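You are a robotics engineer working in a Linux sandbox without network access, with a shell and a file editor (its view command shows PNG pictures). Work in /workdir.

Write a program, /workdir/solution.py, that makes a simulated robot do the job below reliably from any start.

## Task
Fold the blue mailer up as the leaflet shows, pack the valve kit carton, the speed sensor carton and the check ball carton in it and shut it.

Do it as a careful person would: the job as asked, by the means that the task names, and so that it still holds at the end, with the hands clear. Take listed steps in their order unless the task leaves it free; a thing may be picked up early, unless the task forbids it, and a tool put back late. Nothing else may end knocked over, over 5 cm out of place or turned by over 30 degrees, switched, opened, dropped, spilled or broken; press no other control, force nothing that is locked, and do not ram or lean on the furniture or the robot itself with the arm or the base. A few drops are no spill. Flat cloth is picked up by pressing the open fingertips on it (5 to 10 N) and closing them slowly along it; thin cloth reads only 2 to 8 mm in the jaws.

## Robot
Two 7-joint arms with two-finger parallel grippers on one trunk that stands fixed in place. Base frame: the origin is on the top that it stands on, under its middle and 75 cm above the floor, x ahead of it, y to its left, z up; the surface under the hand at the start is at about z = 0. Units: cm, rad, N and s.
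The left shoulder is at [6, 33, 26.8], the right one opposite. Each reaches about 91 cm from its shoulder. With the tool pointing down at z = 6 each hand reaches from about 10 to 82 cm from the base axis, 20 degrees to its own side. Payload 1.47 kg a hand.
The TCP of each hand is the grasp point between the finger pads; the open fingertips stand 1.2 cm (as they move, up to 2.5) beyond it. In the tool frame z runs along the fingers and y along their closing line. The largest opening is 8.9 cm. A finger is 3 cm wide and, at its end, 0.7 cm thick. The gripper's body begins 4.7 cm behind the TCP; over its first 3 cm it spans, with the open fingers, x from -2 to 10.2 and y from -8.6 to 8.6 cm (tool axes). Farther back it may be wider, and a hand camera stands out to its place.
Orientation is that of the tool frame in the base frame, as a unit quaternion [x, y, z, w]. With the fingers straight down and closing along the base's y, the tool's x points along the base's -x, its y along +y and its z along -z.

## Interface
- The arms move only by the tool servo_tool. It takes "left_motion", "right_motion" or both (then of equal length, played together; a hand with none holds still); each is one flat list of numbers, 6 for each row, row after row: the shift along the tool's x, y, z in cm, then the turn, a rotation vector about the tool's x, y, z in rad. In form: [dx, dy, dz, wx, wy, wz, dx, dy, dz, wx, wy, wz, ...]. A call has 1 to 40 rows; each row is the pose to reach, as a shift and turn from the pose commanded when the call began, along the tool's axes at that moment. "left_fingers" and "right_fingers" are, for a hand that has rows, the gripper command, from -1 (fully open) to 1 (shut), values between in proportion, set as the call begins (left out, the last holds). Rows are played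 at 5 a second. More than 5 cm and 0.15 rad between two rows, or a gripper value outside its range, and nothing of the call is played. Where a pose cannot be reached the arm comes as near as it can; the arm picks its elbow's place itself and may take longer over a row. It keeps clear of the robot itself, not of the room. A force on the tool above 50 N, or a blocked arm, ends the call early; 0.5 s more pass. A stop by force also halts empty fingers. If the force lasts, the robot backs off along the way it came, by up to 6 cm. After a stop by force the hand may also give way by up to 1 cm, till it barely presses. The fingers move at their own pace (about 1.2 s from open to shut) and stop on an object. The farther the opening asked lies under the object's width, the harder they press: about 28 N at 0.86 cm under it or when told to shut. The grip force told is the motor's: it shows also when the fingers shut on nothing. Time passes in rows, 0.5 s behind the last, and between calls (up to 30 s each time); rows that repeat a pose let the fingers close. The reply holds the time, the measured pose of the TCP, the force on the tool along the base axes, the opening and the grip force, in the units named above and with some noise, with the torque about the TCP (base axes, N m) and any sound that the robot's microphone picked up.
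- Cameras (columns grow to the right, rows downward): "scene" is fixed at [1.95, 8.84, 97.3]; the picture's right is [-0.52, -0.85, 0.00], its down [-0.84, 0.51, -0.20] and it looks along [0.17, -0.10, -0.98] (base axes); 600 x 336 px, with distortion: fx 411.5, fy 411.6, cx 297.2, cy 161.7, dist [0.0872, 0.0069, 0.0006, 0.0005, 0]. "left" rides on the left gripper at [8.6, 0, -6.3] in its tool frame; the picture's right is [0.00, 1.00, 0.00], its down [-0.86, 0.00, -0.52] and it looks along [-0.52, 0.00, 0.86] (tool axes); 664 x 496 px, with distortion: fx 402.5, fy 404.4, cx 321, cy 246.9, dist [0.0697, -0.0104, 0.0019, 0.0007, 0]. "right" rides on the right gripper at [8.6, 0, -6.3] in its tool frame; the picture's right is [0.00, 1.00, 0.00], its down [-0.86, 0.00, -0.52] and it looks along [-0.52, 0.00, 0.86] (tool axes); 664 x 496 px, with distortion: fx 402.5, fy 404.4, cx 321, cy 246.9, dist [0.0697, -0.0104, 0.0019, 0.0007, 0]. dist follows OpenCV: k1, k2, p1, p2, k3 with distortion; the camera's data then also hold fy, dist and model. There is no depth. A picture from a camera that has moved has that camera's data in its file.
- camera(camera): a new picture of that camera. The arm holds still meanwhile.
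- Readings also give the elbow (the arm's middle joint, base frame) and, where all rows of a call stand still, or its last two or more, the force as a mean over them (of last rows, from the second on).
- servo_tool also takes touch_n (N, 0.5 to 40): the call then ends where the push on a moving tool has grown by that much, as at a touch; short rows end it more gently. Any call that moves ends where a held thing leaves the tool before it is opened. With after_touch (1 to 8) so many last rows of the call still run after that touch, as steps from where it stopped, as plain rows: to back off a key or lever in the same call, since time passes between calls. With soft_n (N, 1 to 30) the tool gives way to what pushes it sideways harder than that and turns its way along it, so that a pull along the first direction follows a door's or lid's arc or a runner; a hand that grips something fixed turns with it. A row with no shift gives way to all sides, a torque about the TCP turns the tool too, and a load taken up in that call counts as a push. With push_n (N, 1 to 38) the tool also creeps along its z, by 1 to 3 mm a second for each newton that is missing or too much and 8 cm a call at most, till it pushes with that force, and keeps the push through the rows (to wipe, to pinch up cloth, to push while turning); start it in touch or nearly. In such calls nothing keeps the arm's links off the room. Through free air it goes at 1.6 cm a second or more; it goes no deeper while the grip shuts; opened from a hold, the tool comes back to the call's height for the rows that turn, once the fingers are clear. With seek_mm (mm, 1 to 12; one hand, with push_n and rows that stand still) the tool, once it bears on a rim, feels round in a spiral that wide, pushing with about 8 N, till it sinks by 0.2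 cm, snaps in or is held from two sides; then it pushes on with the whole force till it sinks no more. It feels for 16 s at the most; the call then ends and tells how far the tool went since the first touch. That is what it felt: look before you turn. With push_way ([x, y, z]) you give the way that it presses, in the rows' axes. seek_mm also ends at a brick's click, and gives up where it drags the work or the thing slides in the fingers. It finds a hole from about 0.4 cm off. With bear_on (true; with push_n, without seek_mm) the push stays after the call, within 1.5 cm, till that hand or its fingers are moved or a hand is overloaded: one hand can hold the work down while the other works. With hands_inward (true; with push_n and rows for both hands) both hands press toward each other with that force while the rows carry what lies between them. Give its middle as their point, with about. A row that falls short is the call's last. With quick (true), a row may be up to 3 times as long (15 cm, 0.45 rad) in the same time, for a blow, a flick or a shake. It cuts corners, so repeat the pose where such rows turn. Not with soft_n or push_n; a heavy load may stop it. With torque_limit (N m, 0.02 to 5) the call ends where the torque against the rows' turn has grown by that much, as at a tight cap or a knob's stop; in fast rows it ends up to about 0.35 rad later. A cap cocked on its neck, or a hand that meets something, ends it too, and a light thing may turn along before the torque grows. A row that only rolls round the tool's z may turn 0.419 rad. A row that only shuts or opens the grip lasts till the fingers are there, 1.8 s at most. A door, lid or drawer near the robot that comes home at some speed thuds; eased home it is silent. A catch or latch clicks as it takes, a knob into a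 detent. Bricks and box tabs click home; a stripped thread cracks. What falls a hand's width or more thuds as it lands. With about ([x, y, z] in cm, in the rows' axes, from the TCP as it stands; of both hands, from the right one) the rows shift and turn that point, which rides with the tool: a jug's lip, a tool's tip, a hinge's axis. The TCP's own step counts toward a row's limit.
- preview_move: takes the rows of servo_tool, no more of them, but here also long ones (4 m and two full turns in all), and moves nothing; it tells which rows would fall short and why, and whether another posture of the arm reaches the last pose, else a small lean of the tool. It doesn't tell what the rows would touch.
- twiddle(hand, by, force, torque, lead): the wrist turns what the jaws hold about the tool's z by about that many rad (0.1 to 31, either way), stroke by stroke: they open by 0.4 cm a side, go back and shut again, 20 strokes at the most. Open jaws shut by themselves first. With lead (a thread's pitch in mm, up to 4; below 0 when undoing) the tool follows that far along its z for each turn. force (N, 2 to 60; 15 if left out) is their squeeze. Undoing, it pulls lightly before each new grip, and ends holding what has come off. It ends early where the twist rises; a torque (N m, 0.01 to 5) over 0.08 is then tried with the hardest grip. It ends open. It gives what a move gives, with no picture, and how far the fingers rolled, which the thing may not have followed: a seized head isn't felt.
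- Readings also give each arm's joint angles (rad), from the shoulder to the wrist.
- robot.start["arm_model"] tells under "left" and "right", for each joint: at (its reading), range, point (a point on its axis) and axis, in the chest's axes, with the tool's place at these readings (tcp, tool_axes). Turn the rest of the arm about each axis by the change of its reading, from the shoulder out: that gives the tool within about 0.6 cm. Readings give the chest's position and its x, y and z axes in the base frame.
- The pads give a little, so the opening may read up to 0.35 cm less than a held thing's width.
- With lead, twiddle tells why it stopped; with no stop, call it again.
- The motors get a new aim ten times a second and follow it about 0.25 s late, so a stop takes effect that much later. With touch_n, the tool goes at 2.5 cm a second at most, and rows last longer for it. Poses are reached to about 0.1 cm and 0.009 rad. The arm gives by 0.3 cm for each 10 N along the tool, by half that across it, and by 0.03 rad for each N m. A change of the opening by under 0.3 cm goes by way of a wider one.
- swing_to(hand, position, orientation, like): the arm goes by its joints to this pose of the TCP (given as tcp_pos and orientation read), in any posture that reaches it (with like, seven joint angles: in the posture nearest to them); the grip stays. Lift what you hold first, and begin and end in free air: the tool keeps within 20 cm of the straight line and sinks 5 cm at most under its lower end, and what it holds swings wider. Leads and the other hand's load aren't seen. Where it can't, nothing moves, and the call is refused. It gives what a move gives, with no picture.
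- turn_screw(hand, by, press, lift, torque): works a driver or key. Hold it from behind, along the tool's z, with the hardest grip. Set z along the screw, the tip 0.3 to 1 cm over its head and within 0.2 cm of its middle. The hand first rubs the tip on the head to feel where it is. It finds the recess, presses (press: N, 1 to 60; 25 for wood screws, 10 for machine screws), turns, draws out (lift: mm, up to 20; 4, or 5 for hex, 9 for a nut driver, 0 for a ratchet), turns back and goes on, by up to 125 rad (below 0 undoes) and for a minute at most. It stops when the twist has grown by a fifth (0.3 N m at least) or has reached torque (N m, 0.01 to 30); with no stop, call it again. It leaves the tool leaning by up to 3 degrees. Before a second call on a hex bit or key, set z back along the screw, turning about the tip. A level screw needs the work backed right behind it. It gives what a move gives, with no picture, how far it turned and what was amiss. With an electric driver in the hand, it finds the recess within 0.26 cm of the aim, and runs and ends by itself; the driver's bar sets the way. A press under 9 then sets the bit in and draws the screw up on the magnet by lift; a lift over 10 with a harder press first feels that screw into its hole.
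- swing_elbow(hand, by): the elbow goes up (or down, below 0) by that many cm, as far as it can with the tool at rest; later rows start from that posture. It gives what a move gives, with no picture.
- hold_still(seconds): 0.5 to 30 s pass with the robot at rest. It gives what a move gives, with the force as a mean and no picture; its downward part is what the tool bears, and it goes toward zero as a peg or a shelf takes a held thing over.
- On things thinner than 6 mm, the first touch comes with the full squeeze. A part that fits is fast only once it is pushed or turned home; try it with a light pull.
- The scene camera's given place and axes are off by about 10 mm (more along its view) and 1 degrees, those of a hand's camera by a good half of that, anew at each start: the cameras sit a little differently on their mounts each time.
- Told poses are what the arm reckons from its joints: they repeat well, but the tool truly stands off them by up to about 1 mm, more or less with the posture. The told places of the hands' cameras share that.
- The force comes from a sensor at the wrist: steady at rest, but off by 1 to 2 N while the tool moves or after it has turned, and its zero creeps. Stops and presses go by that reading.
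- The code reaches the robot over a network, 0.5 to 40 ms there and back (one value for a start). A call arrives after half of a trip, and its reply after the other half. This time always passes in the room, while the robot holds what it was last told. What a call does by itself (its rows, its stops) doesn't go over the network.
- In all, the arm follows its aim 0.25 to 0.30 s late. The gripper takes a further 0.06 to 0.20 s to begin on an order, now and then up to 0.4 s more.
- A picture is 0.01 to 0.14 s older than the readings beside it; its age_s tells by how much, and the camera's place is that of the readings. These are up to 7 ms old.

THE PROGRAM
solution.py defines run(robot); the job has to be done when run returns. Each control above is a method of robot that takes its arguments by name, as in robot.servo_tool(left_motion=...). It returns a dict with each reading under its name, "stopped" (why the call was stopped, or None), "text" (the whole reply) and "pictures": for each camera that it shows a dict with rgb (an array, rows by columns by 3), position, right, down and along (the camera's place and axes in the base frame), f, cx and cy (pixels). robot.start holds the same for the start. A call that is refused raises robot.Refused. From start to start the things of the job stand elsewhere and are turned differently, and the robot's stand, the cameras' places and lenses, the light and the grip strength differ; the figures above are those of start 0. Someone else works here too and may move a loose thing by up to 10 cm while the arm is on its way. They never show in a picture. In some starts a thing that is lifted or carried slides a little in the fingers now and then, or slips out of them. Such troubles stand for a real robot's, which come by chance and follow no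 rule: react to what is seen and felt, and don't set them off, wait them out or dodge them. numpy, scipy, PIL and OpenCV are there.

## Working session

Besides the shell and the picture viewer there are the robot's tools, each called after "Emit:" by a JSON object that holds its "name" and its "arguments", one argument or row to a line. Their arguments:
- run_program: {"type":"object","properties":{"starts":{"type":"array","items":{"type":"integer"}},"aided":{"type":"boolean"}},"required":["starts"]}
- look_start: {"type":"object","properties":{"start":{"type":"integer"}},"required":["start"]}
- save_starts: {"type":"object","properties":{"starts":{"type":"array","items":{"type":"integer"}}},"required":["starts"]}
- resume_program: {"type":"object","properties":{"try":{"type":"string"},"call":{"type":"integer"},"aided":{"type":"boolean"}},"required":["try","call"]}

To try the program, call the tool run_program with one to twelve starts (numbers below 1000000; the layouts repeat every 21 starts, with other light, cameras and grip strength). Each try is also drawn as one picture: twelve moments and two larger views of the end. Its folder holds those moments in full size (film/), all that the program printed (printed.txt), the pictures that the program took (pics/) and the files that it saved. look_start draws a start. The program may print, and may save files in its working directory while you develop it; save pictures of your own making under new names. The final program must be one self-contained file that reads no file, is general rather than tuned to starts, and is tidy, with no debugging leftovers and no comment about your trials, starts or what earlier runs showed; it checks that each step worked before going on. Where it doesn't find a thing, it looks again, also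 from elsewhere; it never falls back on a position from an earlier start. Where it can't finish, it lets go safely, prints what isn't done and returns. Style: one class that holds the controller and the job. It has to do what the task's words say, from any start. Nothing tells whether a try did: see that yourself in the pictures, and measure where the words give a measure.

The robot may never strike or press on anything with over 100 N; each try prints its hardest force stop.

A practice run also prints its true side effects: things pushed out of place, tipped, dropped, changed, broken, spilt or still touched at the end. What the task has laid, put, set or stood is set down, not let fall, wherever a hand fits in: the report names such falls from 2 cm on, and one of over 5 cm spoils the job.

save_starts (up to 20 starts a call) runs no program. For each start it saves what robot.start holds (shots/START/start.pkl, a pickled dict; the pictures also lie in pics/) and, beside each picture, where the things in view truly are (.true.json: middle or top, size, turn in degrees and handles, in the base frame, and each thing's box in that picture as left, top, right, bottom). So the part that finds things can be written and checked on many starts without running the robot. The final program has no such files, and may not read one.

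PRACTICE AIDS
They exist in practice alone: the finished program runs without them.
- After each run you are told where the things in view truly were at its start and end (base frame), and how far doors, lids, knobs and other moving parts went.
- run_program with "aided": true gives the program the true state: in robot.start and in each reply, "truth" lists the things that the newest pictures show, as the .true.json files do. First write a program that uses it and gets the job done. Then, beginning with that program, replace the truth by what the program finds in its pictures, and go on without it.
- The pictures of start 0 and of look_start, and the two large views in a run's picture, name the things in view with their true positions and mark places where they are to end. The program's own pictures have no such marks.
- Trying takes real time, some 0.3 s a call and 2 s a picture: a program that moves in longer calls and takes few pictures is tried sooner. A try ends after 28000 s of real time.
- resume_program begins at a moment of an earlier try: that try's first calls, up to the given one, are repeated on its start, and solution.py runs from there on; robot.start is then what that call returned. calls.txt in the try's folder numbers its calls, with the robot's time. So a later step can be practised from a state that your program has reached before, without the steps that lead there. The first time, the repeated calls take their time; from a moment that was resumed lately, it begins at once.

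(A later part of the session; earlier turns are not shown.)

```bash
cd /workdir && dev/c 074 63 8 200
```

```text
===== 8 fold the right side wall call 175 t 365.6 16:42:08
 176 trace r [0.04 -18.99 17.97] F [0 0 0] g 0.0 
 177 travel r [0.31 -52.08 31.47] F [0 0 0] g 0.0 
 178 slide l [-1.46 6.31 2.51] F [1 0 0] g 0.29 
 179 pivot l [-5.42 6.36 2.52] F [0 0 1] g 0.29 
 180 grip l [-5.41 6.36 2.46] F [0 0 0] g 2.49 
 181 lift l [-5.38 6.4 2.56] F [0 0 0] g 2.49 
 182 grip l [-5.37 6.39 2.64] F [0 0 1] g 0.29 
 183 travel r [-0.01 -20.58 17.64] F [-1 1 0] g 0.0 
 184 travel r [-0.96 -19 16.97] F [0 1 0] g 0.0 
* 185 locate OK [89 22] [29.13 5.21 0.37] err [0.04 -0.15] front 90/90, back 79/74?, lid -0?, flap 5?, Lfe 76/77?, Lbe 76/76?, Rfe 81/78, Rbe 73, Rwing 45/0, Router 18
 186 pivot l [-5.85 6.17 2.54] F [0 0 0] g 0.29 
 187 grip l [-5.84 6.17 2.53] F [0 0 0] g 2.99 
 188 let_go l [-7.41 6.17 11.57] F [0 0 0] g 2.99 
 189 trace l [-1.08 16.09 17] F [0 0 0] g 2.99 
 190 travel l [-0.1 16.07 16.98] F [0 0 1] g 2.99 
 191 travel l [-0.07 16.04 17.01] F [0 0 1] g 2.99 
 192 look l [-2.01 9 13.98] F [0 0 0] g 2.99 
* 193 locate OK [103 0] [29.08 5.36 0.29] err [0.06 0.04] front 81/81, back 78?, lid -0/1?, flap 5/4?, Lfe 76/77?, Lbe 77/76, Rfe 81?, Rbe 73?, Rwing 45/0?, Router 18?
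 194 trace l [0.4 9.09 2.07] F [0 0 1] g 4.99 
 195 grip l [0.42 9.08 1.89] F [0 0 0] g 0.33 
* 196 locate OK [88 22] [29.55 5.15 3.22] err [0.03 -0.16] front 81/81, back 78/74?, lid -1/0?, flap 5?, Lfe 76/87?, Lbe 77/88?, Rfe 79, Rbe 73, Rwing 45/0?, Router 20
 197 plough_side r [0.02 -26.67 3.08] F [0 2 0] g 5.83 
 198 plough_side r [0.03 -12.98 11.78] F [-1 1 0] g 5.83 
 199 fold_first_side l [0.45 9.12 1.59] F [-4 3 14] g 0.33 ERR 0.5/1 
 200 tuck_side r [0.07 -7.8 7.18] F [0 2 3] g 5.87 
 201 tuck_side r [0.04 -7.18 4.62] F [0 1 3] g 5.87 
 202 tuck_side r [0.01 -7.2 4.5] F [-2 1 2] g 4.4 
 203 grip r [0.02 -7.2 4.51] F [-2 1 2] g 4.4 
 204 tuck_side r [0.08 -8.73 1.33] F [-1 5 3] g 4.36 
 205 tuck_side r [0.2 -9.17 1.16] F [2 0 1] g 0.97 
 206 grip r [0.21 -9.12 1.16] F [2 0 1] g 0.97 
 207 grip r [0.07 -8.92 1.18] F [0 3 0] g 3.04 
 208 tuck_side r [-0.12 -8.86 8.01] F [-1 2 0] g 3.04 
 209 grip r [-0.17 -8.94 8.08] F [-1 -1 3] g 0.84 
 210 trace r [-0.18 -8.98 7.43] F [-1 -3 5] g 0.84 
 211 lift r [-0.22 -9.15 6.6] F [0 -5 4] g 0.84 STOP9 TOUCH
 212 lift r [-0.21 -8.84 8.09] F [-2 -2 3] g 0.73 
 213 trace r [-0.09 -8.97 7.38] F [-4 -4 4] g 0.73 
 214 lift r [-0.08 -9.18 6.46] F [-1 -5 4] g 0.73 STOP10 TOUCH
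 215 lift r [-0.02 -8.84 7.91] F [-2 -2 2] g 0.68 
 216 tuck_side r [0.03 -7.71 8.47] F [0 0 0] g 4.29 
 217 grip r [0.03 -7.71 8.47] F [1 0 0] g 4.29 
 218 tuck_side r [0.29 -7.77 5.32] F [2 -2 5] g 4.55 ERR 0.4/0 
 219 grip r [0.18 -7.78 5.15] F [2 -1 5] g 4.55 
 220 tuck_side r [0.22 -8.57 2.13] F [-4 -1 21] g 4.84 ERR 1.0/1 
 221 tuck_side r [0.2 -8.8 2.12] F [-4 -4 21] g 4.55 ERR 0.8/0 
 222 grip r [0.21 -8.82 2.11] F [-4 -4 21] g 4.55 ERR 0.8/0 
 223 grip r [0.19 -8.98 2.26] F [-1 -2 4] g 4.16 ERR 1.0/1 
 224 tuck_side r [0.06 -8.97 8.04] F [0 1 -2] g 3.72 
 225 grip r [0.06 -8.98 8.03] F [0 1 -2] g 3.76 
 226 trace r [2.17 -8.92 7.42] F [-4 0 -1] g 3.96 
 227 lift r [2.29 -8.84 5.69] F [-3 0 0] g 3.56 
 228 lift r [2.22 -8.92 7.02] F [-3 0 -1] g 3.61 
 229 trace r [-0.39 -8.84 7.4] F [0 0 0] g 3.04 STOP3 LEFT
 230 trace r [-2.09 -8.92 7.37] F [0 0 0] g 3.04 
 231 lift r [-2.13 -8.74 5.81] F [-1 1 5] g 3.04 
 232 lift r [-2.17 -8.84 6.17] F [0 0 1] g 3.04 STOP1 LEFT
 233 lift r [-2.12 -8.8 7.33] F [0 0 0] g 3.04 
 234 tuck_side r [-0.06 -7.78 8.36] F [0 0 0] g 4.44 
 235 grip r [-0.06 -7.75 8.38] F [0 0 0] g 4.31 
 236 tuck_side r [-0.03 -7.71 5.21] F [-2 -1 8] g 4.4 
 237 grip r [-0.03 -7.7 5.2] F [-2 -1 8] g 4.4 
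 238 tuck_side r [-0.06 -8.98 1.14] F [0 0 0] g 4.31 
 239 tuck_side r [-0.03 -8.91 1.17] F [0 1 0] g 0.33 
 240 grip r [-0.03 -8.94 1.16] F [0 2 0] g 0.33 
 241 grip r [-0.06 -9.03 1.12] F [0 0 1] g 2.99 
 242 tuck_side r [0 -9.03 7.92] F [0 0 0] g 2.99 
 243 grip r [0.01 -9.02 7.96] F [0 0 0] g 0.0 
 244 trace r [-0.07 -8.94 7.33] F [0 0 0] g 0.0 
 245 lift r [-0.07 -8.92 5.53] F [0 0 0] g 0.0 
 246 lift r [-0.05 -8.9 7.02] F [0 0 0] g 0.0 
 247 tuck_side r [-0.05 -7.75 8.46] F [0 0 0] g 4.29 
 248 grip r [-0.05 -7.75 8.46] F [0 0 0] g 4.29 
 249 tuck_side r [-0.05 -7.7 5.2] F [-2 -2 8] g 4.31 
!!!!! Trouble('the tabs of the right side wall did not click home') 
 250 grip l [0.58 9.36 1.35] F [0 0 1] g 2.99 
 251 lift l [0.53 9.31 25.58] F [0 1 0] g 2.99 
 252 grip r [-0.07 -7.76 5.31] F [0 0 0] g 5.28 
 253 lift r [-0.06 -7.88 25.55] F [0 0 0] g 5.28 
end 526.5 16:46:34
```

```bash
cd /workdir && for s in 63 64 65 66 67 68 69 70 71 72 73 74; do echo "## $s"; dev/c 074 $s 8 260 | awk '/locate/{n++; if(n==1||n==3) print; next} /fold_first_side/{print; f=1; next} f&&/tuck_side/{k++; if(k>=2&&k<=5) print}' | sed -E 's/locate OK \[[^]]*\] //; s/lid [^,]*, flap [^,]*, //; s/Rwing[^,]*, //; s/err \[[^]]*\]//' | cut -c1-150; done
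```

```text
## 63
* 185 [29.13 5.21 0.37]  front 90/90, back 79/74?, Lfe 76/77?, Lbe 76/76?, Rfe 81/78, Rbe 73, Router 18
* 196 [29.55 5.15 3.22]  front 81/81, back 78/74?, Lfe 76/87?, Lbe 77/88?, Rfe 79, Rbe 73, Router 20
 199 fold_first_side l [0.45 9.12 1.59] F [-4 3 14] g 0.33 ERR 0.5/1 
 201 tuck_side r [0.04 -7.18 4.62] F [0 1 3] g 5.87 
 202 tuck_side r [0.01 -7.2 4.5] F [-2 1 2] g 4.4 
 204 tuck_side r [0.08 -8.73 1.33] F [-1 5 3] g 4.36 
 205 tuck_side r [0.2 -9.17 1.16] F [2 0 1] g 0.97 
## 64
* 182 [29.09 4.96 -0.47]  front 91/90, back 74/74?, Lfe 79/78?, Lbe 75/75?, Rfe 80/78, Rbe 73, Router 16
* 193 [29.42 4.59 2.93]  front 75/76?, back 74/73?, Lfe 79/87?, Lbe 77/87?, Rfe 81, Rbe 73?, Router 19
 196 fold_first_side l [0.54 9.14 1.02] F [-1 3 11] g 0.33 ERR 0.4/1 
 198 tuck_side r [-0.04 -7.11 4.5] F [0 1 3] g 5.81 
 199 tuck_side r [-0.03 -7.11 4.44] F [1 2 2] g 4.32 
 201 tuck_side r [-0.07 -8.8 1.23] F [0 4 2] g 4.36 
 202 tuck_side r [0.09 -9.01 1.25] F [2 0 5] g 0.96 
## 65
* 172 [29.16 5 0.07]  front 91/90, back 75/73?, Lfe 77/78?, Lbe 73/73?, Rfe 81/80, Rbe 73, Router 17
* 183 [29.07 4.78 0.01]  front 77/76?, back 75/72?, Lfe 77/88?, Lbe 74/88?, Rfe 80, Rbe 73, Router 20
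 186 fold_first_side l [0.09 9.18 1.01] F [-2 2 10] g 0.33 ERR 0.4/1 
 188 tuck_side r [0.09 -7.16 4.59] F [-2 -1 4] g 5.84 
 189 tuck_side r [0.09 -7.11 4.5] F [-3 2 3] g 4.36 
 191 tuck_side r [0.06 -8.89 1.14] F [-2 2 2] g 4.36 
 192 tuck_side r [0.08 -8.97 1.23] F [-3 0 4] g 0.92 
## 66
* 159 [29.11 5.04 0.25]  front 90/89, back 76/74?, Lfe 78/78?, Lbe 76/76?, Rfe 78/77, Rbe 73, Router 17
* 170 [29.57 4.63 3.49]  front 77/78?, back 74/74?, Lfe 78/86?, Lbe 77/87?, Rfe 78, Rbe 73?, Router 20
 173 fold_first_side l [0.54 9.25 1.16] F [0 1 9] g 0.31 ERR 0.5/1 
 175 tuck_side r [-0.04 -7.12 4.44] F [0 -1 5] g 5.83 
 176 tuck_side r [-0.02 -7.15 4.45] F [0 1 4] g 4.4 
 178 tuck_side r [0.02 -8.93 1.15] F [0 1 4] g 4.4 
 179 tuck_side r [0.09 -9.06 1.18] F [2 -1 5] g 0.96 
## 67
* 186 [29.03 5.01 0.11]  front 92/90, back 75/74?, Lfe 78/77?, Lbe 74/74?, Rfe 81/79, Rbe 74, Router 15
* 197 [29.21 4.83 1.71]  front 77/77?, back 74/73?, Lfe 78/88?, Lbe 76/88?, Rfe 80, Rbe 74, Router 19
 200 fold_first_side l [0.28 9.12 0.95] F [3 3 2] g 0.33 ERR 0.4/1 
 202 tuck_side r [0.11 -7.11 4.6] F [0 -2 2] g 5.75 
 203 tuck_side r [0.08 -7.13 4.53] F [-1 -3 1] g 4.35 
 205 tuck_side r [0.06 -8.83 1.29] F [-1 0 1] g 4.35 
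 206 tuck_side r [0.07 -8.98 1.33] F [-1 -3 4] g 0.93 
## 68
* 170 [28.93 4.96 0.27]  front 91/90, back 75/74?, Lfe 78/78?, Lbe 73/73?, Rfe 82/80, Rbe 74, Router 19
* 181 [29.4 4.75 1.97]  front 77/77?, back 75/73?, Lfe 78/87?, Lbe 74/88?, Rfe 82, Rbe 74, Router 21
 184 fold_first_side l [0.32 9.12 0.83] F [-3 1 9] g 0.32 
 186 tuck_side r [-0.01 -7.06 4.57] F [1 0 3] g 5.79 
 187 tuck_side r [0 -7.13 4.57] F [1 0 1] g 4.41 
 189 tuck_side r [0.01 -8.75 1.27] F [0 3 3] g 4.31 
 190 tuck_side r [0.13 -8.89 1.43] F [2 -2 6] g 1.48 
## 69
* 181 [28.97 5.02 0.29]  front 91/90, back 75/74?, Lfe 79/79?, Lbe 75/75?, Rfe 80/78, Rbe 73, Router 18
* 192 [29.13 4.61 2.13]  front 76/76?, back 74/74?, Lfe 79/88?, Lbe 76/88?, Rfe 81, Rbe 73, Router 19
 195 fold_first_side l [0.52 9.15 1.11] F [-1 0 10] g 0.32 
 197 tuck_side r [0.01 -7.21 4.51] F [0 0 2] g 5.84 
 198 tuck_side r [0.01 -7.28 4.45] F [0 0 2] g 4.17 
 200 tuck_side r [0.04 -8.9 1.19] F [1 3 1] g 4.38 
 201 tuck_side r [0.04 -9.09 1.17] F [2 -1 2] g 0.94 
## 70
* 171 [29.16 5.07 0.12]  front 91/91, back 75/74?, Lfe 77/77?, Lbe 75/75?, Rfe 82/81, Rbe 74, Router 16
* 182 [29.22 4.98 1.25]  front 77/76?, back 74/73?, Lfe 77/88?, Lbe 77/88?, Rfe 81, Rbe 74, Router 20
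 185 fold_first_side l [0.15 9.25 0.88] F [-1 2 9] g 0.32 
 187 tuck_side r [0.02 -7.14 4.59] F [-1 0 3] g 5.8 
 188 tuck_side r [0.04 -7.09 4.52] F [-1 3 2] g 4.35 
 190 tuck_side r [0.04 -8.85 1.31] F [-1 4 1] g 4.35 
 191 tuck_side r [0.07 -9 1.39] F [0 0 7] g 0.92 
## 71
* 157 [29.07 5.04 0.37]  front 91/89, back 75/74?, Lfe 78/77?, Lbe 76/76?, Rfe 81/79, Rbe 73, Router 19
* 168 [29.26 4.72 2.76]  front 77/76?, back 74/73?, Lfe 78/86?, Lbe 77/87?, Rfe 81, Rbe 74, Router 20
 171 fold_first_side l [0.54 9.18 1.09] F [-1 3 13] g 0.32 ERR 0.5/1 
 173 tuck_side r [0.01 -7.14 4.62] F [0 3 2] g 5.89 
 174 tuck_side r [0.04 -7.16 4.6] F [0 2 2] g 4.29 
 176 tuck_side r [0 -8.94 1.26] F [0 3 0] g 4.32 
 177 tuck_side r [0.07 -9.02 1.28] F [3 2 2] g 0.96 
## 72
* 158 [29.15 5.05 0.18]  front 91/90, back 77/74?, Lfe 77/77?, Lbe 75/75?, Rfe 81/79, Rbe 74, Router 18
* 169 [29.21 4.85 1.74]  front 78/79?, back 75/73?, Lfe 77/88?, Lbe 76/88?, Rfe 80, Rbe 74, Router 20
 172 fold_first_side l [0.39 9.1 1.32] F [-4 2 13] g 0.31 ERR 0.5/1 
 174 tuck_side r [0.07 -7.21 4.51] F [1 2 2] g 5.8 
 175 tuck_side r [0.09 -7.22 4.48] F [2 2 0] g 4.39 
 177 tuck_side r [0.07 -8.94 1.18] F [2 4 0] g 4.32 
 178 tuck_side r [0.14 -9.08 1.15] F [3 0 -1] g 0.96 
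## 73
* 157 [29.06 4.94 -0.17]  front 91/90, back 76/74?, Lfe 78/78?, Lbe 76/76?, Rfe 82/80, Rbe 74, Router 17
* 168 [29.05 4.98 0.6]  front 77/77?, back 75/73?, Lfe 78/89?, Lbe 77/89?, Rfe 81, Rbe 74, Router 20
 171 fold_first_side l [0.35 8.97 1.03] F [-1 2 10] g 0.31 
 173 tuck_side r [0.03 -7.25 4.46] F [0 0 2] g 5.8 
 174 tuck_side r [0.03 -7.25 4.56] F [0 0 2] g 4.4 
 176 tuck_side r [0.01 -9.07 1.14] F [-1 2 0] g 4.31 
 177 tuck_side r [0.06 -9.11 1.3] F [-1 -2 4] g 0.93 
## 74
* 181 [29.21 5.19 0.41]  front 90/90, back 76/74?, Lfe 77/78?, Lbe 76/76?, Rfe 79/79, Rbe 73, Router 19
* 192 [29.51 4.96 3]  front 76/78?, back 76/74?, Lfe 77/87?, Lbe 77/88?, Rfe 80, Rbe 73, Router 19
 195 fold_first_side l [0.5 9.07 1.1] F [-3 2 10] g 0.32 ERR 0.4/1 
 197 tuck_side r [0.01 -7.18 4.59] F [1 -1 2] g 5.79 
 198 tuck_side r [0.02 -7.18 4.54] F [0 0 2] g 4.42 
 200 tuck_side r [0.07 -8.95 1.25] F [0 2 0] g 4.35 
 201 tuck_side r [0.15 -9.1 1.33] F [2 -1 3] g 0.96 
```

```bash
cd /workdir && cat dev/wrap.py
```

```text
# ---- dev wrapper
import json as _json, sys as _sys, time as _time, traceback as _tb
np.set_printoptions(precision=2, suppress=True, linewidth=220)
_log = open('log.txt', 'w')
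def log(*a): print(*a, file=_log, flush=True)
def _short(n):
    n = n.replace('blue mailer ', '').replace('tuck ', '').replace('lid wing', 'wing').replace('wall top', 'strip').replace(' wall', '').replace(' carton', '')
    return n
class Spy:
    def __init__(s, robot): s.r = robot; s.start = robot.start; s.Refused = robot.Refused; s.n = 0; s.T = {}; s.job = None; s.fresh = []
    def __getattr__(s, name):
        f = getattr(s.r, name)
        def call(**kw):
            s.n += 1
            r = f(**kw)
            t = r.get('truth')
            if name == 'camera':
                s.fresh = []
                if t:
                    t = t['things'] if isinstance(t, dict) else t
                    for x in t: s.T[_short(x['name'])] = x; s.fresh.append(_short(x['name']))
                _json.dump({'truth': t, 'state': {k: float(v) for k, v in s.job.state.items()}}, open('t%03d.json' % s.n, 'w'))
            elif name in ('servo_tool', 'swing_to'):
                fr = _sys._getframe(1); names = []
                while fr:
                    if fr.f_code.co_name not in ('play', 'go', 'by', 'run', '<module>') and 'self' in fr.f_locals and isinstance(fr.f_locals['self'], MailerJob): names.append('%s:%d' % (fr.f_code.co_name, fr.f_lineno))
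                    fr = fr.f_back
                o, M = s.job.frame()
                for h in SIDE:
                    if h + '_motion' not in kw and kw.get('hand') != h: continue
                    p = vec(*r[h + '_tcp_pos']); R = Rotation.from_quat(r[h + '_orientation']).as_matrix(); g = r[h + '_finger_gap']
                    err = ''
                    if h + '_motion' in kw:
                        a, A = s.job.aim[h]; m = kw[h + '_motion'][-6:]; e = np.linalg.norm(a + A @ m[:3] - p)
                        er = np.degrees(np.linalg.norm(Rotation.from_matrix(R.T @ A @ Rotation.from_rotvec(m[3:]).as_matrix()).as_rotvec()))
                        if (e > .35 or er > 2) and not r['stopped'] and 'push_n' not in kw: err = 'ERR %.1f/%.0f J%s' % (e, er, vec(*r[h + '_joint angles']))
                    extra = [l[:160] for l in r['text'].split('\n') if not l.startswith(('stop', 't:', 'left_', 'right_', 'chest', 'left joints', 'right joints', 'truth'))]
                    log(' ', s.n, '<'.join(names[:2]), h[0], np.round(M.T @ (p + R @ fingertip(g) - o), 2), 'F', np.round(M.T @ vec(*r[h + '_ft_force']), 0), 'g', g, err,
                        ('J%s' % np.round(vec(*r[h + '_joint angles']), 1)) if names and names[0].startswith(('travel', 'settle', 'look')) else '',
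                        (r['stopped'] or '').replace('the force on the tool changed by as much as', 'TOUCH')[:110], *extra)
            return r
        return call
_PIV = {'flap': (22.16, 0), 'lid': (11.7, 0), 'back': (5.4, 0), 'front': (-5.4, 0)}
for _h, _s in SIDE.items():
    _PIV.update({_h + ' outer': (0, 9.3 * _s), _h + ' inner': (0, 16.32 * _s), _h + ' strip': (0, 15.64 * _s), _h + ' wing': (16.78, 8.2 * _s), _h + ' back ear': (8.62, 9 * _s), _h + ' front ear': (-8.62, 9 * _s)})
def _ab(n): return n.replace('left ', 'L').replace('right ', 'R').replace('front ear', 'fe').replace('back ear', 'be')
class Dev(MailerJob):
    scene = False
    def __init__(s, robot):
        spy = Spy(robot); spy.job = s; MailerJob.__init__(s, spy); s.fresh = set()
    def picture(s, hand):
        v = MailerJob.picture(s, hand); s.fresh |= set(s.robot.fresh); return v
    peek = ('fold_wing', 'fold_wings_and_flap', 'shut_lid')
    def play(s, *a, **k):
        r = MailerJob.play(s, *a, **k); fr = _sys._getframe(1)
        while fr.f_code.co_name in ('play', 'go', 'by', 'trace', 'grip', 'pinch', 'lift', 'push'): fr = fr.f_back
        if fr.f_code.co_name in s.peek and s.robot.T:
            s.robot.camera(camera='scene'); T = s.robot.T
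            b = T.get('blue mailer') if 'blue mailer' in s.robot.fresh else None
            log('      ~', b and (b['centre'], b['yaw']), ', '.join('%s %.0f' % (_ab(n), T[n]['now']) for n in s.robot.fresh if n in ('lid', 'flap', 'back', 'front', 'left wing', 'right wing')))
        return r
    def report(s, tag, views, ok):
        T = s.robot.T; st = s.state; e = []; a = []
        if s.scene and T: s.robot.r.camera  # noqa
        for n in list(PANELS)[1:]:
            t = T.get(n) if n in s.fresh else None
            if t and n in ('front', 'back') or t and n.endswith('outer') or t and not st['back']:
                e.append(s.local(s.place(st, [list(PANELS).index(n)], vec(*_PIV[n], 0)[None])[0]) - s.local(vec(*t['pivot'])))
            if st[n] or (t and abs(t['now']) > 3): a.append('%s %.0f%s%s' % (_ab(n), st[n], '/%.0f' % t['now'] if t else '', '' if s.seen.get(n, 0) > 3 else '?'))
        log('*', s.robot.n, tag, 'OK' if ok else 'FAILED', s.agreement(views, st).sum(1).astype(int), vec(st['x'], st['y'], st['yaw']), 'err', np.mean(e, 0)[:2] if e else '', ', '.join(a)); s.fresh = set()
    def locate(s, views, creases):
        ok = MailerJob.locate(s, views, creases); s.report('locate', views, ok); return ok
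    def calibrate(s, views):
        ok = MailerJob.calibrate(s, views); s.report('calibrate %s' % vec(*(s.state[n] for h in SIDE for n in MOUNT[h])), views, ok); return ok
    def note_cartons(s, views):
        r = MailerJob.note_cartons(s, views); T = s.robot.T
        log('*', s.robot.n, 'cartons', *['%s %s %.0f m%.2f%s %s' % (n[:5], c['place'], c['yaw'], c['misfit'], ' SIDE' * int(c['size'][2] > 2), 'e%.1f z%.1f' % (np.linalg.norm(c['place'] - T[n]['centre'][:2]), T[n]['centre'][2]) if n in T else '') for n, c in s.cartons.items() if n in r]); return r
    def steps(s):
        def wrapped(k, name, f):
            def g():
                log('=====', k, name, 'call', s.robot.n, 't', s.last['t'], _time.strftime('%T'))
                pickle.dump({k: getattr(s, k) for k in ('state', 'cartons', 'packed', 'seen', 'aim', 'locked')} | {'n': s.robot.n + s.n0}, open('step%02d.pkl' % k, 'wb'))
                try: f()
                except BaseException as e: log('!!!!!', repr(e), _tb.format_exc() if not isinstance(e, Trouble) else ''); raise
            return name, g
        return [wrapped(k, *x) for k, x in enumerate(MailerJob.steps(s))][s.first:s.stop]
    first, stop, n0 = 0, None, 0
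import pickle
```

```bash
cd /workdir && dev/g 074 72 172 190; echo; dev/g 074 73 171 186; echo; dev/g 074 66 173 190; echo; dev/g 074 68 184 200; ls runs/074_start72 runs/074_start72/film
```

```text
 172 fold_first_side:1259 l [0.39 9.1 1.32] F [-4 2 13] g 0.31 ERR 0.5/1 J[ 1.73 -0.32 -1.18 2.86 -0.85 0.47 -1.8 ] 
 173 tuck_side:1212 r [ 0.12 -7.78 7.21] F [1 3 2] g 5.8 
 174 tuck_side:1213 r [ 0.07 -7.21 4.51] F [1 2 2] g 5.8 
 175 tuck_side:1214 r [ 0.09 -7.22 4.48] F [ 2 2 -0] g 4.39 
 176 grip:242 r [ 0.09 -7.21 4.48] F [ 1 2 -0] g 4.39 
 177 tuck_side:1218 r [ 0.07 -8.94 1.18] F [ 2 4 -0] g 4.32 
 178 tuck_side:1219 r [ 0.14 -9.08 1.15] F [ 3 0 -1] g 0.96 
 179 grip:242 r [ 0.15 -9.09 1.15] F [ 3 0 -0] g 0.96 
 180 grip:242 r [ 0.08 -8.96 1.19] F [ 1 3 -0] g 3.04 
 181 tuck_side:1222 r [ 0.13 -9.1 7.95] F [ 1 2 -1] g 3.04 
 182 grip:242 r [ 0.11 -9.01 8 ] F [ 1 2 -1] g 0.0 
 183 trace:303 r [ 0.05 -8.9 7.35] F [1 2 0] g 0.0 
 184 lift:250 r [ 0.04 -8.74 6.98] F [-1 0 2] g 0.0 STOP7 TOUCH
 185 lift:250 r [ 0.15 -8.9 8.44] F [0 0 1] g 0.0 
 186 trace:303 r [-0.03 -8.94 7.4 ] F [ 0 -0 0] g 0.0 
 187 lift:250 r [-0.02 -8.4 6.91] F [-1 -0 2] g 0.0 STOP10 TOUCH was asked; the commanded pose now lies on the row's line, as far along a
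 188 lift:250 r [-0.02 -8.44 8.36] F [-0 0 0] g 0.0 
 189 tuck_side:1233 r [ 0.02 -7.68 8.49] F [-0 0 -0] g 4.32 
 190 grip:242 r [ 0.02 -7.68 8.48] F [-0 0 -0] g 4.32 

 171 fold_first_side:1259 l [0.35 8.97 1.03] F [-1 2 10] g 0.31 
 172 tuck_side:1212 r [ 0.01 -7.85 7.15] F [1 1 2] g 5.8 
 173 tuck_side:1213 r [ 0.03 -7.25 4.46] F [-0 -0 2] g 5.8 
 174 tuck_side:1214 r [ 0.03 -7.25 4.56] F [-0 -0 2] g 4.4 
 175 grip:242 r [ 0.03 -7.25 4.55] F [-0 -0 2] g 4.4 
 176 tuck_side:1218 r [ 0.01 -9.07 1.14] F [-1 2 -0] g 4.31 
 177 tuck_side:1219 r [ 0.06 -9.11 1.3 ] F [-1 -2 4] g 0.93 
 178 grip:242 r [ 0.06 -9.11 1.3 ] F [-0 -1 4] g 0.93 
 179 grip:242 r [ 0.05 -9.11 1.32] F [-0 0 -0] g 3.01 
 180 tuck_side:1222 r [ 0.08 -9.08 7.93] F [-0 0 -0] g 3.01 
 181 grip:242 r [ 0.09 -9.06 7.97] F [-0 0 -0] g 0.0 
 182 trace:303 r [ 0.06 -8.95 7.35] F [-0 -0 0] g 0.0 
 183 lift:250 r [ 0.08 -8.78 6.81] F [0 1 2] g 0.0 STOP8 TOUCH heard: click, click
 184 lift:250 r [ 0.06 -8.98 8.23] F [-0 -0 0] g 0.0 
===== 9 fold the left side wall call 184 t 385.4 16:43:55
 185 take_side_wall:1266 r [ 0.02 -8.97 9.03] F [-0 -1 -0] g 3.88 
 186 take_side_wall:1267 r [ 0.03 -8.99 3 ] F [-0 0 0] g 4.0 

 173 fold_first_side:1259 l [0.54 9.25 1.16] F [-0 1 9] g 0.31 ERR 0.5/1 J[ 1.87 -0.44 -1.35 2.84 -1.06 0.56 -1.65] 
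 174 tuck_side:1212 r [ 0.06 -7.82 7.15] F [ 0 -1 5] g 5.83 
 175 tuck_side:1213 r [-0.04 -7.12 4.44] F [ 0 -1 5] g 5.83 
 176 tuck_side:1214 r [-0.02 -7.15 4.45] F [0 1 4] g 4.4 
 177 grip:242 r [-0.02 -7.19 4.43] F [0 1 4] g 4.4 
 178 tuck_side:1218 r [ 0.02 -8.93 1.15] F [-0 1 4] g 4.4 
 179 tuck_side:1219 r [ 0.09 -9.06 1.18] F [ 2 -1 5] g 0.96 
 180 grip:242 r [ 0.08 -9.03 1.18] F [ 3 -1 5] g 0.96 
 181 grip:242 r [ 0.05 -9.04 1.17] F [ 0 -1 3] g 3.04 
 182 tuck_side:1222 r [ 0.02 -8.95 7.95] F [ 1 -1 2] g 3.04 
 183 grip:242 r [ 0.02 -8.96 7.98] F [ 0 -1 2] g 0.0 
 184 trace:303 r [ 0.06 -8.94 7.24] F [ 0 -2 2] g 0.0 
 185 lift:250 r [ 0.02 -8.8 6.83] F [-0 1 2] g 0.0 STOP6 TOUCH heard: click, click
 186 lift:250 r [ 0.06 -8.91 8.28] F [-0 0 -0] g 0.0 
===== 9 fold the left side wall call 186 t 395.7 16:44:30
 187 take_side_wall:1266 r [-0.01 -8.93 9 ] F [ 0 -0 -0] g 4.0 
 188 take_side_wall:1267 r [-0.07 -9 2.91] F [-0 -0 0] g 4.0 
 189 grip:242 r [ 0.12 -8.97 2.94] F [2 2 0] g 0.96 
 190 grip:242 l [0.59 9.21 0.97] F [ 2 -1 -1] g 3.01 ERR 0.4/0 J[ 1.89 -0.43 -1.37 2.83 -1.06 0.55 -1.65] 

 184 fold_first_side:1259 l [0.32 9.12 0.83] F [-3 1 9] g 0.32 
 185 tuck_side:1212 r [-0.01 -7.76 7.19] F [0 0 2] g 5.79 
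 186 tuck_side:1213 r [-0.01 -7.06 4.57] F [ 1 -0 3] g 5.79 
 187 tuck_side:1214 r [ 0 -7.13 4.57] F [1 0 1] g 4.41 
 188 grip:242 r [ 0 -7.13 4.57] F [1 0 2] g 4.41 
 189 tuck_side:1218 r [ 0.01 -8.75 1.27] F [-0 3 3] g 4.31 
 190 tuck_side:1219 r [ 0.13 -8.89 1.43] F [ 2 -2 6] g 1.48 
 191 grip:242 r [ 0.11 -9 1.43] F [ 2 -2 6] g 0.97 
 192 grip:242 r [ 0.11 -8.99 1.45] F [0 0 0] g 3.04 
 193 tuck_side:1222 r [-0.01 -8.98 8.05] F [1 0 1] g 3.04 
 194 grip:242 r [ 0.01 -8.95 8.07] F [ 0 -0 0] g 0.0 
 195 trace:303 r [ 0.02 -8.9 7.39] F [1 0 0] g 0.0 
 196 lift:250 r [ 0.02 -8.74 6.84] F [-0 0 1] g 0.0 STOP7 TOUCH heard: click, click
 197 lift:250 r [ 0.01 -8.88 8.24] F [ 0 -0 -0] g 0.0 
===== 9 fold the left side wall call 197 t 414.9 16:44:51
 198 take_side_wall:1266 r [ 0.05 -8.96 9.04] F [ 1 0 -0] g 4.01 
 199 take_side_wall:1267 r [ 0.03 -8.95 3.07] F [-1 -0 0] g 4.01 
 200 grip:242 r [ 0.09 -8.93 2.96] F [1 1 1] g 0.97 
runs/074_start72:
calls.txt
film
film.png
log.txt
pics
printed.txt
solution.py
step00.pkl
step01.pkl
step02.pkl
step03.pkl
step04.pkl
step05.pkl
step06.pkl
step07.pkl
step08.pkl
t006.json
t007.json
t009.json
t010.json
t013.json
t022.json
t024.json
t025.json
t037.json
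t038.json
t040.json
t041.json
t043.json
t044.json
t047.json
t064.json
t072.json
t080.json
t082.json
t090.json
t099.json
t106.json
t111.json
t117.json
t122.json
t127.json
t132.json
t138.json
t143.json
t148.json
t158.json
t166.json
t169.json

runs/074_start72/film:
00_0s.png
01_28s.png
02_55s.png
03_78s.png
04_105s.png
05_132s.png
06_167s.png
07_210s.png
08_265s.png
09_310s.png
10_385s.png
11_470s.png
```

```bash
cd /workdir && dev/c 074 74 13 170 | tail -32; dev/c 074 74 14 170
```

```text
 328 leave_wing l [-0.22 20.92 17.29] F [0 0 0] g 6.02 
 329 look l [-3.16 12.94 15.33] F [0 1 0] g 6.02 
* 330 locate OK [56 3] [25.51 -0.78 -0.02] err [0.16 -0.23] front 90, back 90?, flap 6/4?, Lfe 90?, Lbe 90?, Lwing 95/96, Louter 90/90, Lstrip 82/81?, Linner 98/98?, Rfe 
 331 trace l [-5.76 6.12 7.67] F [0 0 0] g 4.51 
 332 trace l [-5.51 6.11 2.62] F [0 0 0] g 4.51 
 333 grip l [-5.51 6.12 2.5] F [0 0 0] g 0.29 
 334 trace r [-1.97 -17.02 20.08] F [0 0 0] g 0.0 
 ~ ([25.5, -0.4, 0.2], -89.0) front 90, Lwing 95, back 90, lid -1, Rwing 0
 336 look r [-1.97 -12.99 19.93] F [0 0 0] g 0.0 
* 337 locate OK [91 2] [25.56 -0.23 0.15] err [0.09 0.21] front 91/90, back 90/90?, lid -1/-1?, flap 5/4, Lfe 90?, Lbe 90/90?, Lwing 95/95?, Louter 90/90?, Lstrip 82/81?,
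 338 trace r [6.08 -22.03 16.33] F [0 0 0] g 6.05 
 ~ ([25.5, -0.4, 0.2], -89.0) front 90, Lwing 95, back 90, Rwing 0, lid -1
 340 fold_wing r [10.7 -12.11 10.93] F [0 -1 0] g 6.05 
 ~ ([25.5, -0.4, 0.2], -89.0) front 90, Rwing 0, Lwing 95, back 90, lid -1
 342 fold_wing r [5.08 -9.17 10.9] F [1 -3 0] g 6.08 
 ~ ([25.5, -0.4, 0.2], -89.0) Rwing 86, front 90, Lwing 95, lid 3
 344 fold_wing r [5.13 -5.76 11.01] F [0 -1 0] g 6.05 
 ~ ([25.5, -0.4, 0.2], -89.0) Rwing 136, front 90, lid -0, flap 4
 346 fold_wing r [3.95 -5.69 10.97] F [2 -2 0] g 2.62 
 ~ ([25.4, -0.4, 0.2], -90.0) Rwing 145, front 90, lid 1, flap 4
 348 grip l [-5.49 5.53 2.47] F [0 0 0] g 3.01 
 349 let_go l [-5.52 5.63 11.5] F [0 0 0] g 3.01 
 350 trace l [10.56 0.13 20.78] F [0 0 0] g 4.61 
 ~ ([25.3, -0.2, 0.2], -90.0) Rwing 145, flap 4, lid 0, back 90, front 90, Lwing 95
 352 fold_wing r [4.87 -5.54 10.97] F [1 0 0] g 0.77 
 ~ ([25.3, -0.2, 0.2], -90.0) Rwing 172, flap 4, lid -1, back 90, Lwing 95, front 90
 354 trace l [3.73 -0.02 16.26] F [0 0 4] g 4.67 
 ~ ([25.2, -0.2, 0.2], -90.0) Rwing 172, flap 98, lid -0, Lwing 95, back 90, front 90
 356 grip r [4.81 -5.91 11.16] F [-1 -1 0] g 5.95 
 357 leave_wing r [0.02 -20.98 17.3] F [0 0 0] g 5.95 
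 358 look r [0.05 -22.08 19.34] F [0 0 0] g 5.95 
* 359 locate OK [80 2] [25.33 -0.01 -0.86] err [0.14 0.22] front 91/90, back 91/90?, lid 4/5?, flap 100/100?, Lfe 90?, Lbe 90?, Lwing 95/95?, Louter 90/90?, Lstrip 82/81?
===== 14 shut the lid call 359 t 728.0 16:50:37
 360 shut_lid r [-0.01 -14.1 13.99] F [0 0 0] g 5.95 
 ~ ([25.2, -0.2, 0.2], -90.0) flap 100, lid 5, Rwing 99, Lwing 95, back 90
 362 trace r [-0.03 -10.39 7.35] F [0 0 0] g 5.95 
 363 lift r [0.03 -10.38 6.4] F [0 -1 1] g 5.95 STOP9 TOUCH
 364 push r [0.12 -10.27 6.33] F [-3 -3 15] g 6.11 
 365 shut_lid l [-1.03 -0.07 12.47] F [-1 0 3] g 4.64 
 ~ ([25.2, -0.2, 0.2], -90.0) flap 100, Rwing 98, lid 34, Lwing 95, front 90, back 91
 367 shut_lid l [-0.93 -0.04 10.78] F [-2 0 3] g 5.79 
 ~ ([25.2, -0.2, 0.2], -90.0) flap 108, Rwing 98, lid 41, Lwing 95, front 90, back 91
 369 shut_lid l [-0.78 -0.07 10.05] F [-2 0 3] g 5.79 
 ~ ([25.2, -0.2, 0.2], -90.0) flap 114, Rwing 98, lid 41, Lwing 95, front 90, back 91
 371 shut_lid l [-1.14 0.01 8.46] F [5 3 8] g 6.4 STOP7 TOUCH 
 ~ ([25.2, -0.2, 0.2], -90.0) flap 116, Rwing 98, lid 47, front 90, Lwing 95, back 91
 373 shut_lid l [-0.31 0.02 10.26] F [6 5 12] g 6.4 
 ~ ([25.2, -0.2, 0.2], -90.0) flap 116, lid 30, Rwing 98, Lwing 95, front 90, back 91
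 375 shut_lid l [-0.53 0.04 9.94] F [0 2 3] g 6.37 STOP4 TOUCH 
 ~ ([25.2, -0.2, 0.2], -90.0) flap 116, Rwing 98, lid 33, Lwing 95, front 90, back 91
 377 shut_lid l [-0.09 0 10.51] F [-3 12 22] g 6.43 ERR 0.8/2 
 ~ ([25.2, -0.2, 0.2], -90.0) flap 116, lid 27, Rwing 98, Lwing 95, back 91, front 90
 379 shut_lid l [-1.05 -0.06 8.57] F [-1 9 21] g 6.43 ERR 0.9/2 
 ~ ([25.2, -0.3, 0.2], -90.0) flap 116, Rwing 98, lid 46, Lwing 95, front 90, back 91
 381 shut_lid l [-2.84 -0.09 8.13] F [0 0 0] g 6.59 STOP7 LEFT
 382 shut_lid l [-2.52 -0.07 8.14] F [-5 9 18] g 6.4 ERR 0.7/2 
 ~ ([24.7, -0.1, 0.2], -87.0) lid 70, Rwing 98, flap 104, front 90, Lwing 95, back 91
 ~ ([24.7, -0.1, 0.2], -87.0) lid 70, Rwing 98, flap 104, front 90, Lwing 95, back 91
 385 lift l [-2.99 0 6.13] F [-6 2 6] g 5.95 
 ~ ([25.1, -0.2, 0.2], -89.0) lid 83, flap 96, Rwing 98, front 90, Lwing 95, back 90
 387 shut_lid l [-2.73 -0.13 8.56] F [0 0 1] g 7.23 STOP3 LEFT
 388 shut_lid l [-2.89 2.1 17.73] F [0 0 0] g 5.7 
 ~ ([25.1, -0.1, 0.2], -89.0) Rwing 98, lid 77, flap 100, back 90, front 90, Lwing 95
 ~ ([25.1, -0.1, 0.2], -89.0) Rwing 98, lid 77, flap 100, back 90, front 90, Lwing 95
 391 shut_lid r [-0.03 -10.53 7.43] F [0 0 0] g 5.95 STOP3 LEFT
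 392 shut_lid r [-0.05 -22.06 17.38] F [0 0 0] g 5.95 
 ~ ([25.1, -0.1, 0.2], -89.0) lid 77, flap 100, Lwing 95, front 90, Rwing 98, back 90
 ~ ([25.1, -0.1, 0.2], -89.0) lid 77, flap 100, Lwing 95, front 90, Rwing 98, back 90
 395 look l [-3.06 11.02 21.26] F [0 0 0] g 5.7 
* 396 locate OK [121 0] [25.1 -0.18 0.53] err [0 -0.02] front 89, back 90?, lid 78/77, flap 100/100, Lfe 90/90?, Lbe 90?, Lwing 95/95?, Louter 90/90, Lstrip 82/81?, Linne
 397 grip l [-2.55 11.21 21.47] F [0 0 0] g 6.69 
 398 lift l [-2.58 11.23 26.11] F [0 0 0] g 6.69 
 399 grip r [-0.35 -21.89 17.56] F [0 0 0] g 6.94 
 400 lift r [-0.33 -21.85 26.14] F [0 0 0] g 6.94 
end 769.4 16:51:42
```

```bash
cd /workdir && dev/c 074 73 13 170 | tail -14; dev/c 074 73 14 170
```

```text
 343 fold_wing r [3.99 -5.73 11.07] F [2 -2 0] g 2.67 
 ~ ([25.0, -0.2, 0.2], -90.0) Rwing 145, front 91, lid 1
 345 grip l [-5.51 5.73 2.53] F [0 0 0] g 3.01 
 346 let_go l [-5.46 5.62 11.57] F [0 0 0] g 3.01 
 347 trace l [10.61 0.03 20.66] F [0 0 0] g 4.59 
 ~ ([24.9, -0.1, 0.2], -91.0) Rwing 144, flap 4, lid 0, back 90, front 91, Lwing 95
 349 fold_wing r [4.82 -5.62 11.04] F [1 0 0] g 0.78 
 ~ ([24.8, -0.1, 0.2], -91.0) Rwing 172, flap 4, lid -0, back 90, Lwing 95, front 91
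 351 trace l [3.76 -0.01 16.12] F [0 1 4] g 4.71 
 ~ ([24.8, -0.1, 0.2], -91.0) Rwing 172, flap 101, lid 1, Lwing 95, back 90
 353 grip r [4.81 -5.88 11.22] F [-1 0 -1] g 5.95 
 354 leave_wing r [-0.05 -21.02 17.48] F [0 -1 -1] g 5.95 
 355 look r [-0.03 -22.04 19.5] F [0 0 -1] g 5.95 
* 356 locate OK [81 3] [24.96 0.11 -1.88] err [0.15 0.22] front 91/91, back 90/90?, lid 5/5?, flap 100/103?, Lfe 90?, Lbe 90?, Lwing 95/95?, Louter 90?, Lstrip 82/81?, Li
===== 14 shut the lid call 356 t 721.3 16:50:44
 357 shut_lid r [-0.03 -14.04 14.05] F [0 -1 0] g 5.95 
 ~ ([24.8, -0.1, 0.2], -91.0) flap 103, lid 5, Rwing 98, Lwing 95, back 90
 359 trace r [-0.08 -10.41 7.41] F [1 0 0] g 5.95 
 360 lift r [-0.03 -10.39 6.4] F [0 0 1] g 5.95 STOP10 TOUCH
 361 push r [0.07 -10.28 6.32] F [-4 -3 15] g 6.17 
 362 shut_lid l [-0.9 -0.06 12.57] F [0 0 5] g 4.77 
 ~ ([24.8, -0.1, 0.2], -91.0) flap 102, Rwing 98, lid 32, Lwing 95, front 91
 364 shut_lid l [-0.88 0.03 10.74] F [0 2 6] g 5.89 
 ~ ([24.8, -0.1, 0.2], -91.0) flap 110, Rwing 98, lid 37, Lwing 95, front 91
 366 shut_lid l [-0.72 -0.05 10.16] F [-1 0 7] g 5.89 
 ~ ([24.8, -0.1, 0.2], -91.0) flap 115, Rwing 98, lid 40, Lwing 95, front 91
 368 shut_lid l [-1.68 -0.08 7.88] F [-1 -1 4] g 5.89 
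 ~ ([24.8, -0.1, 0.2], -91.0) flap 115, lid 60, Rwing 98, front 91, Lwing 95
 370 shut_lid l [-2.53 0.18 7.7] F [-1 0 0] g 5.67 STOP5 LEFT
 371 shut_lid l [-2.56 -0.09 7.63] F [1 2 5] g 5.77 ERR 0.4/0 
 ~ ([24.9, 0.0, 0.2], -91.0) lid 81, Rwing 98, flap 97, front 90, Lwing 95
 ~ ([24.9, 0.0, 0.2], -91.0) lid 81, Rwing 98, flap 97, front 90, Lwing 95
 374 lift l [-2.23 -0.24 6.62] F [0 0 2] g 5.77 STOP8 TOUCH 
 ~ ([24.9, 0.0, 0.2], -91.0) lid 91, Rwing 98, flap 88, front 89, back 91
 376 shut_lid l [-2.46 1.87 18.53] F [0 0 0] g 5.74 
 ~ ([24.9, 0.0, 0.2], -91.0) Rwing 98, lid 91, flap 88, back 91, front 89
 378 shut_lid r [-0.05 -10.53 7.56] F [0 0 0] g 5.95 STOP3 LEFT
 379 shut_lid r [-0.03 -22.11 17.32] F [1 1 -1] g 5.95 
 ~ ([24.9, 0.0, 0.2], -91.0) lid 91, front 89, flap 88, Lwing 95, back 91, Rwing 98
 ~ ([24.9, 0.0, 0.2], -91.0) lid 91, front 89, flap 88, Lwing 95, back 91, Rwing 98
 382 look l [-3.14 10.99 21.2] F [0 0 0] g 5.74 
* 383 locate OK [97 0] [24.89 -0.07 -0.82] err [0.04 -0.02] front 91?, back 92?, lid 93/91, flap 89, Lfe 90/90?, Lbe 90?, Lwing 95/95?, Louter 90/90, Lstrip 82/81?, Linne
 384 grip l [-2.88 11.2 21.52] F [0 0 0] g 6.73 
 385 lift l [-2.85 11.24 26.11] F [0 0 0] g 6.73 
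 386 grip r [-0.35 -21.91 17.53] F [0 0 0] g 6.97 
 387 lift r [-0.39 -21.95 26.17] F [0 0 0] g 6.97 
end 754.7 16:51:34
```

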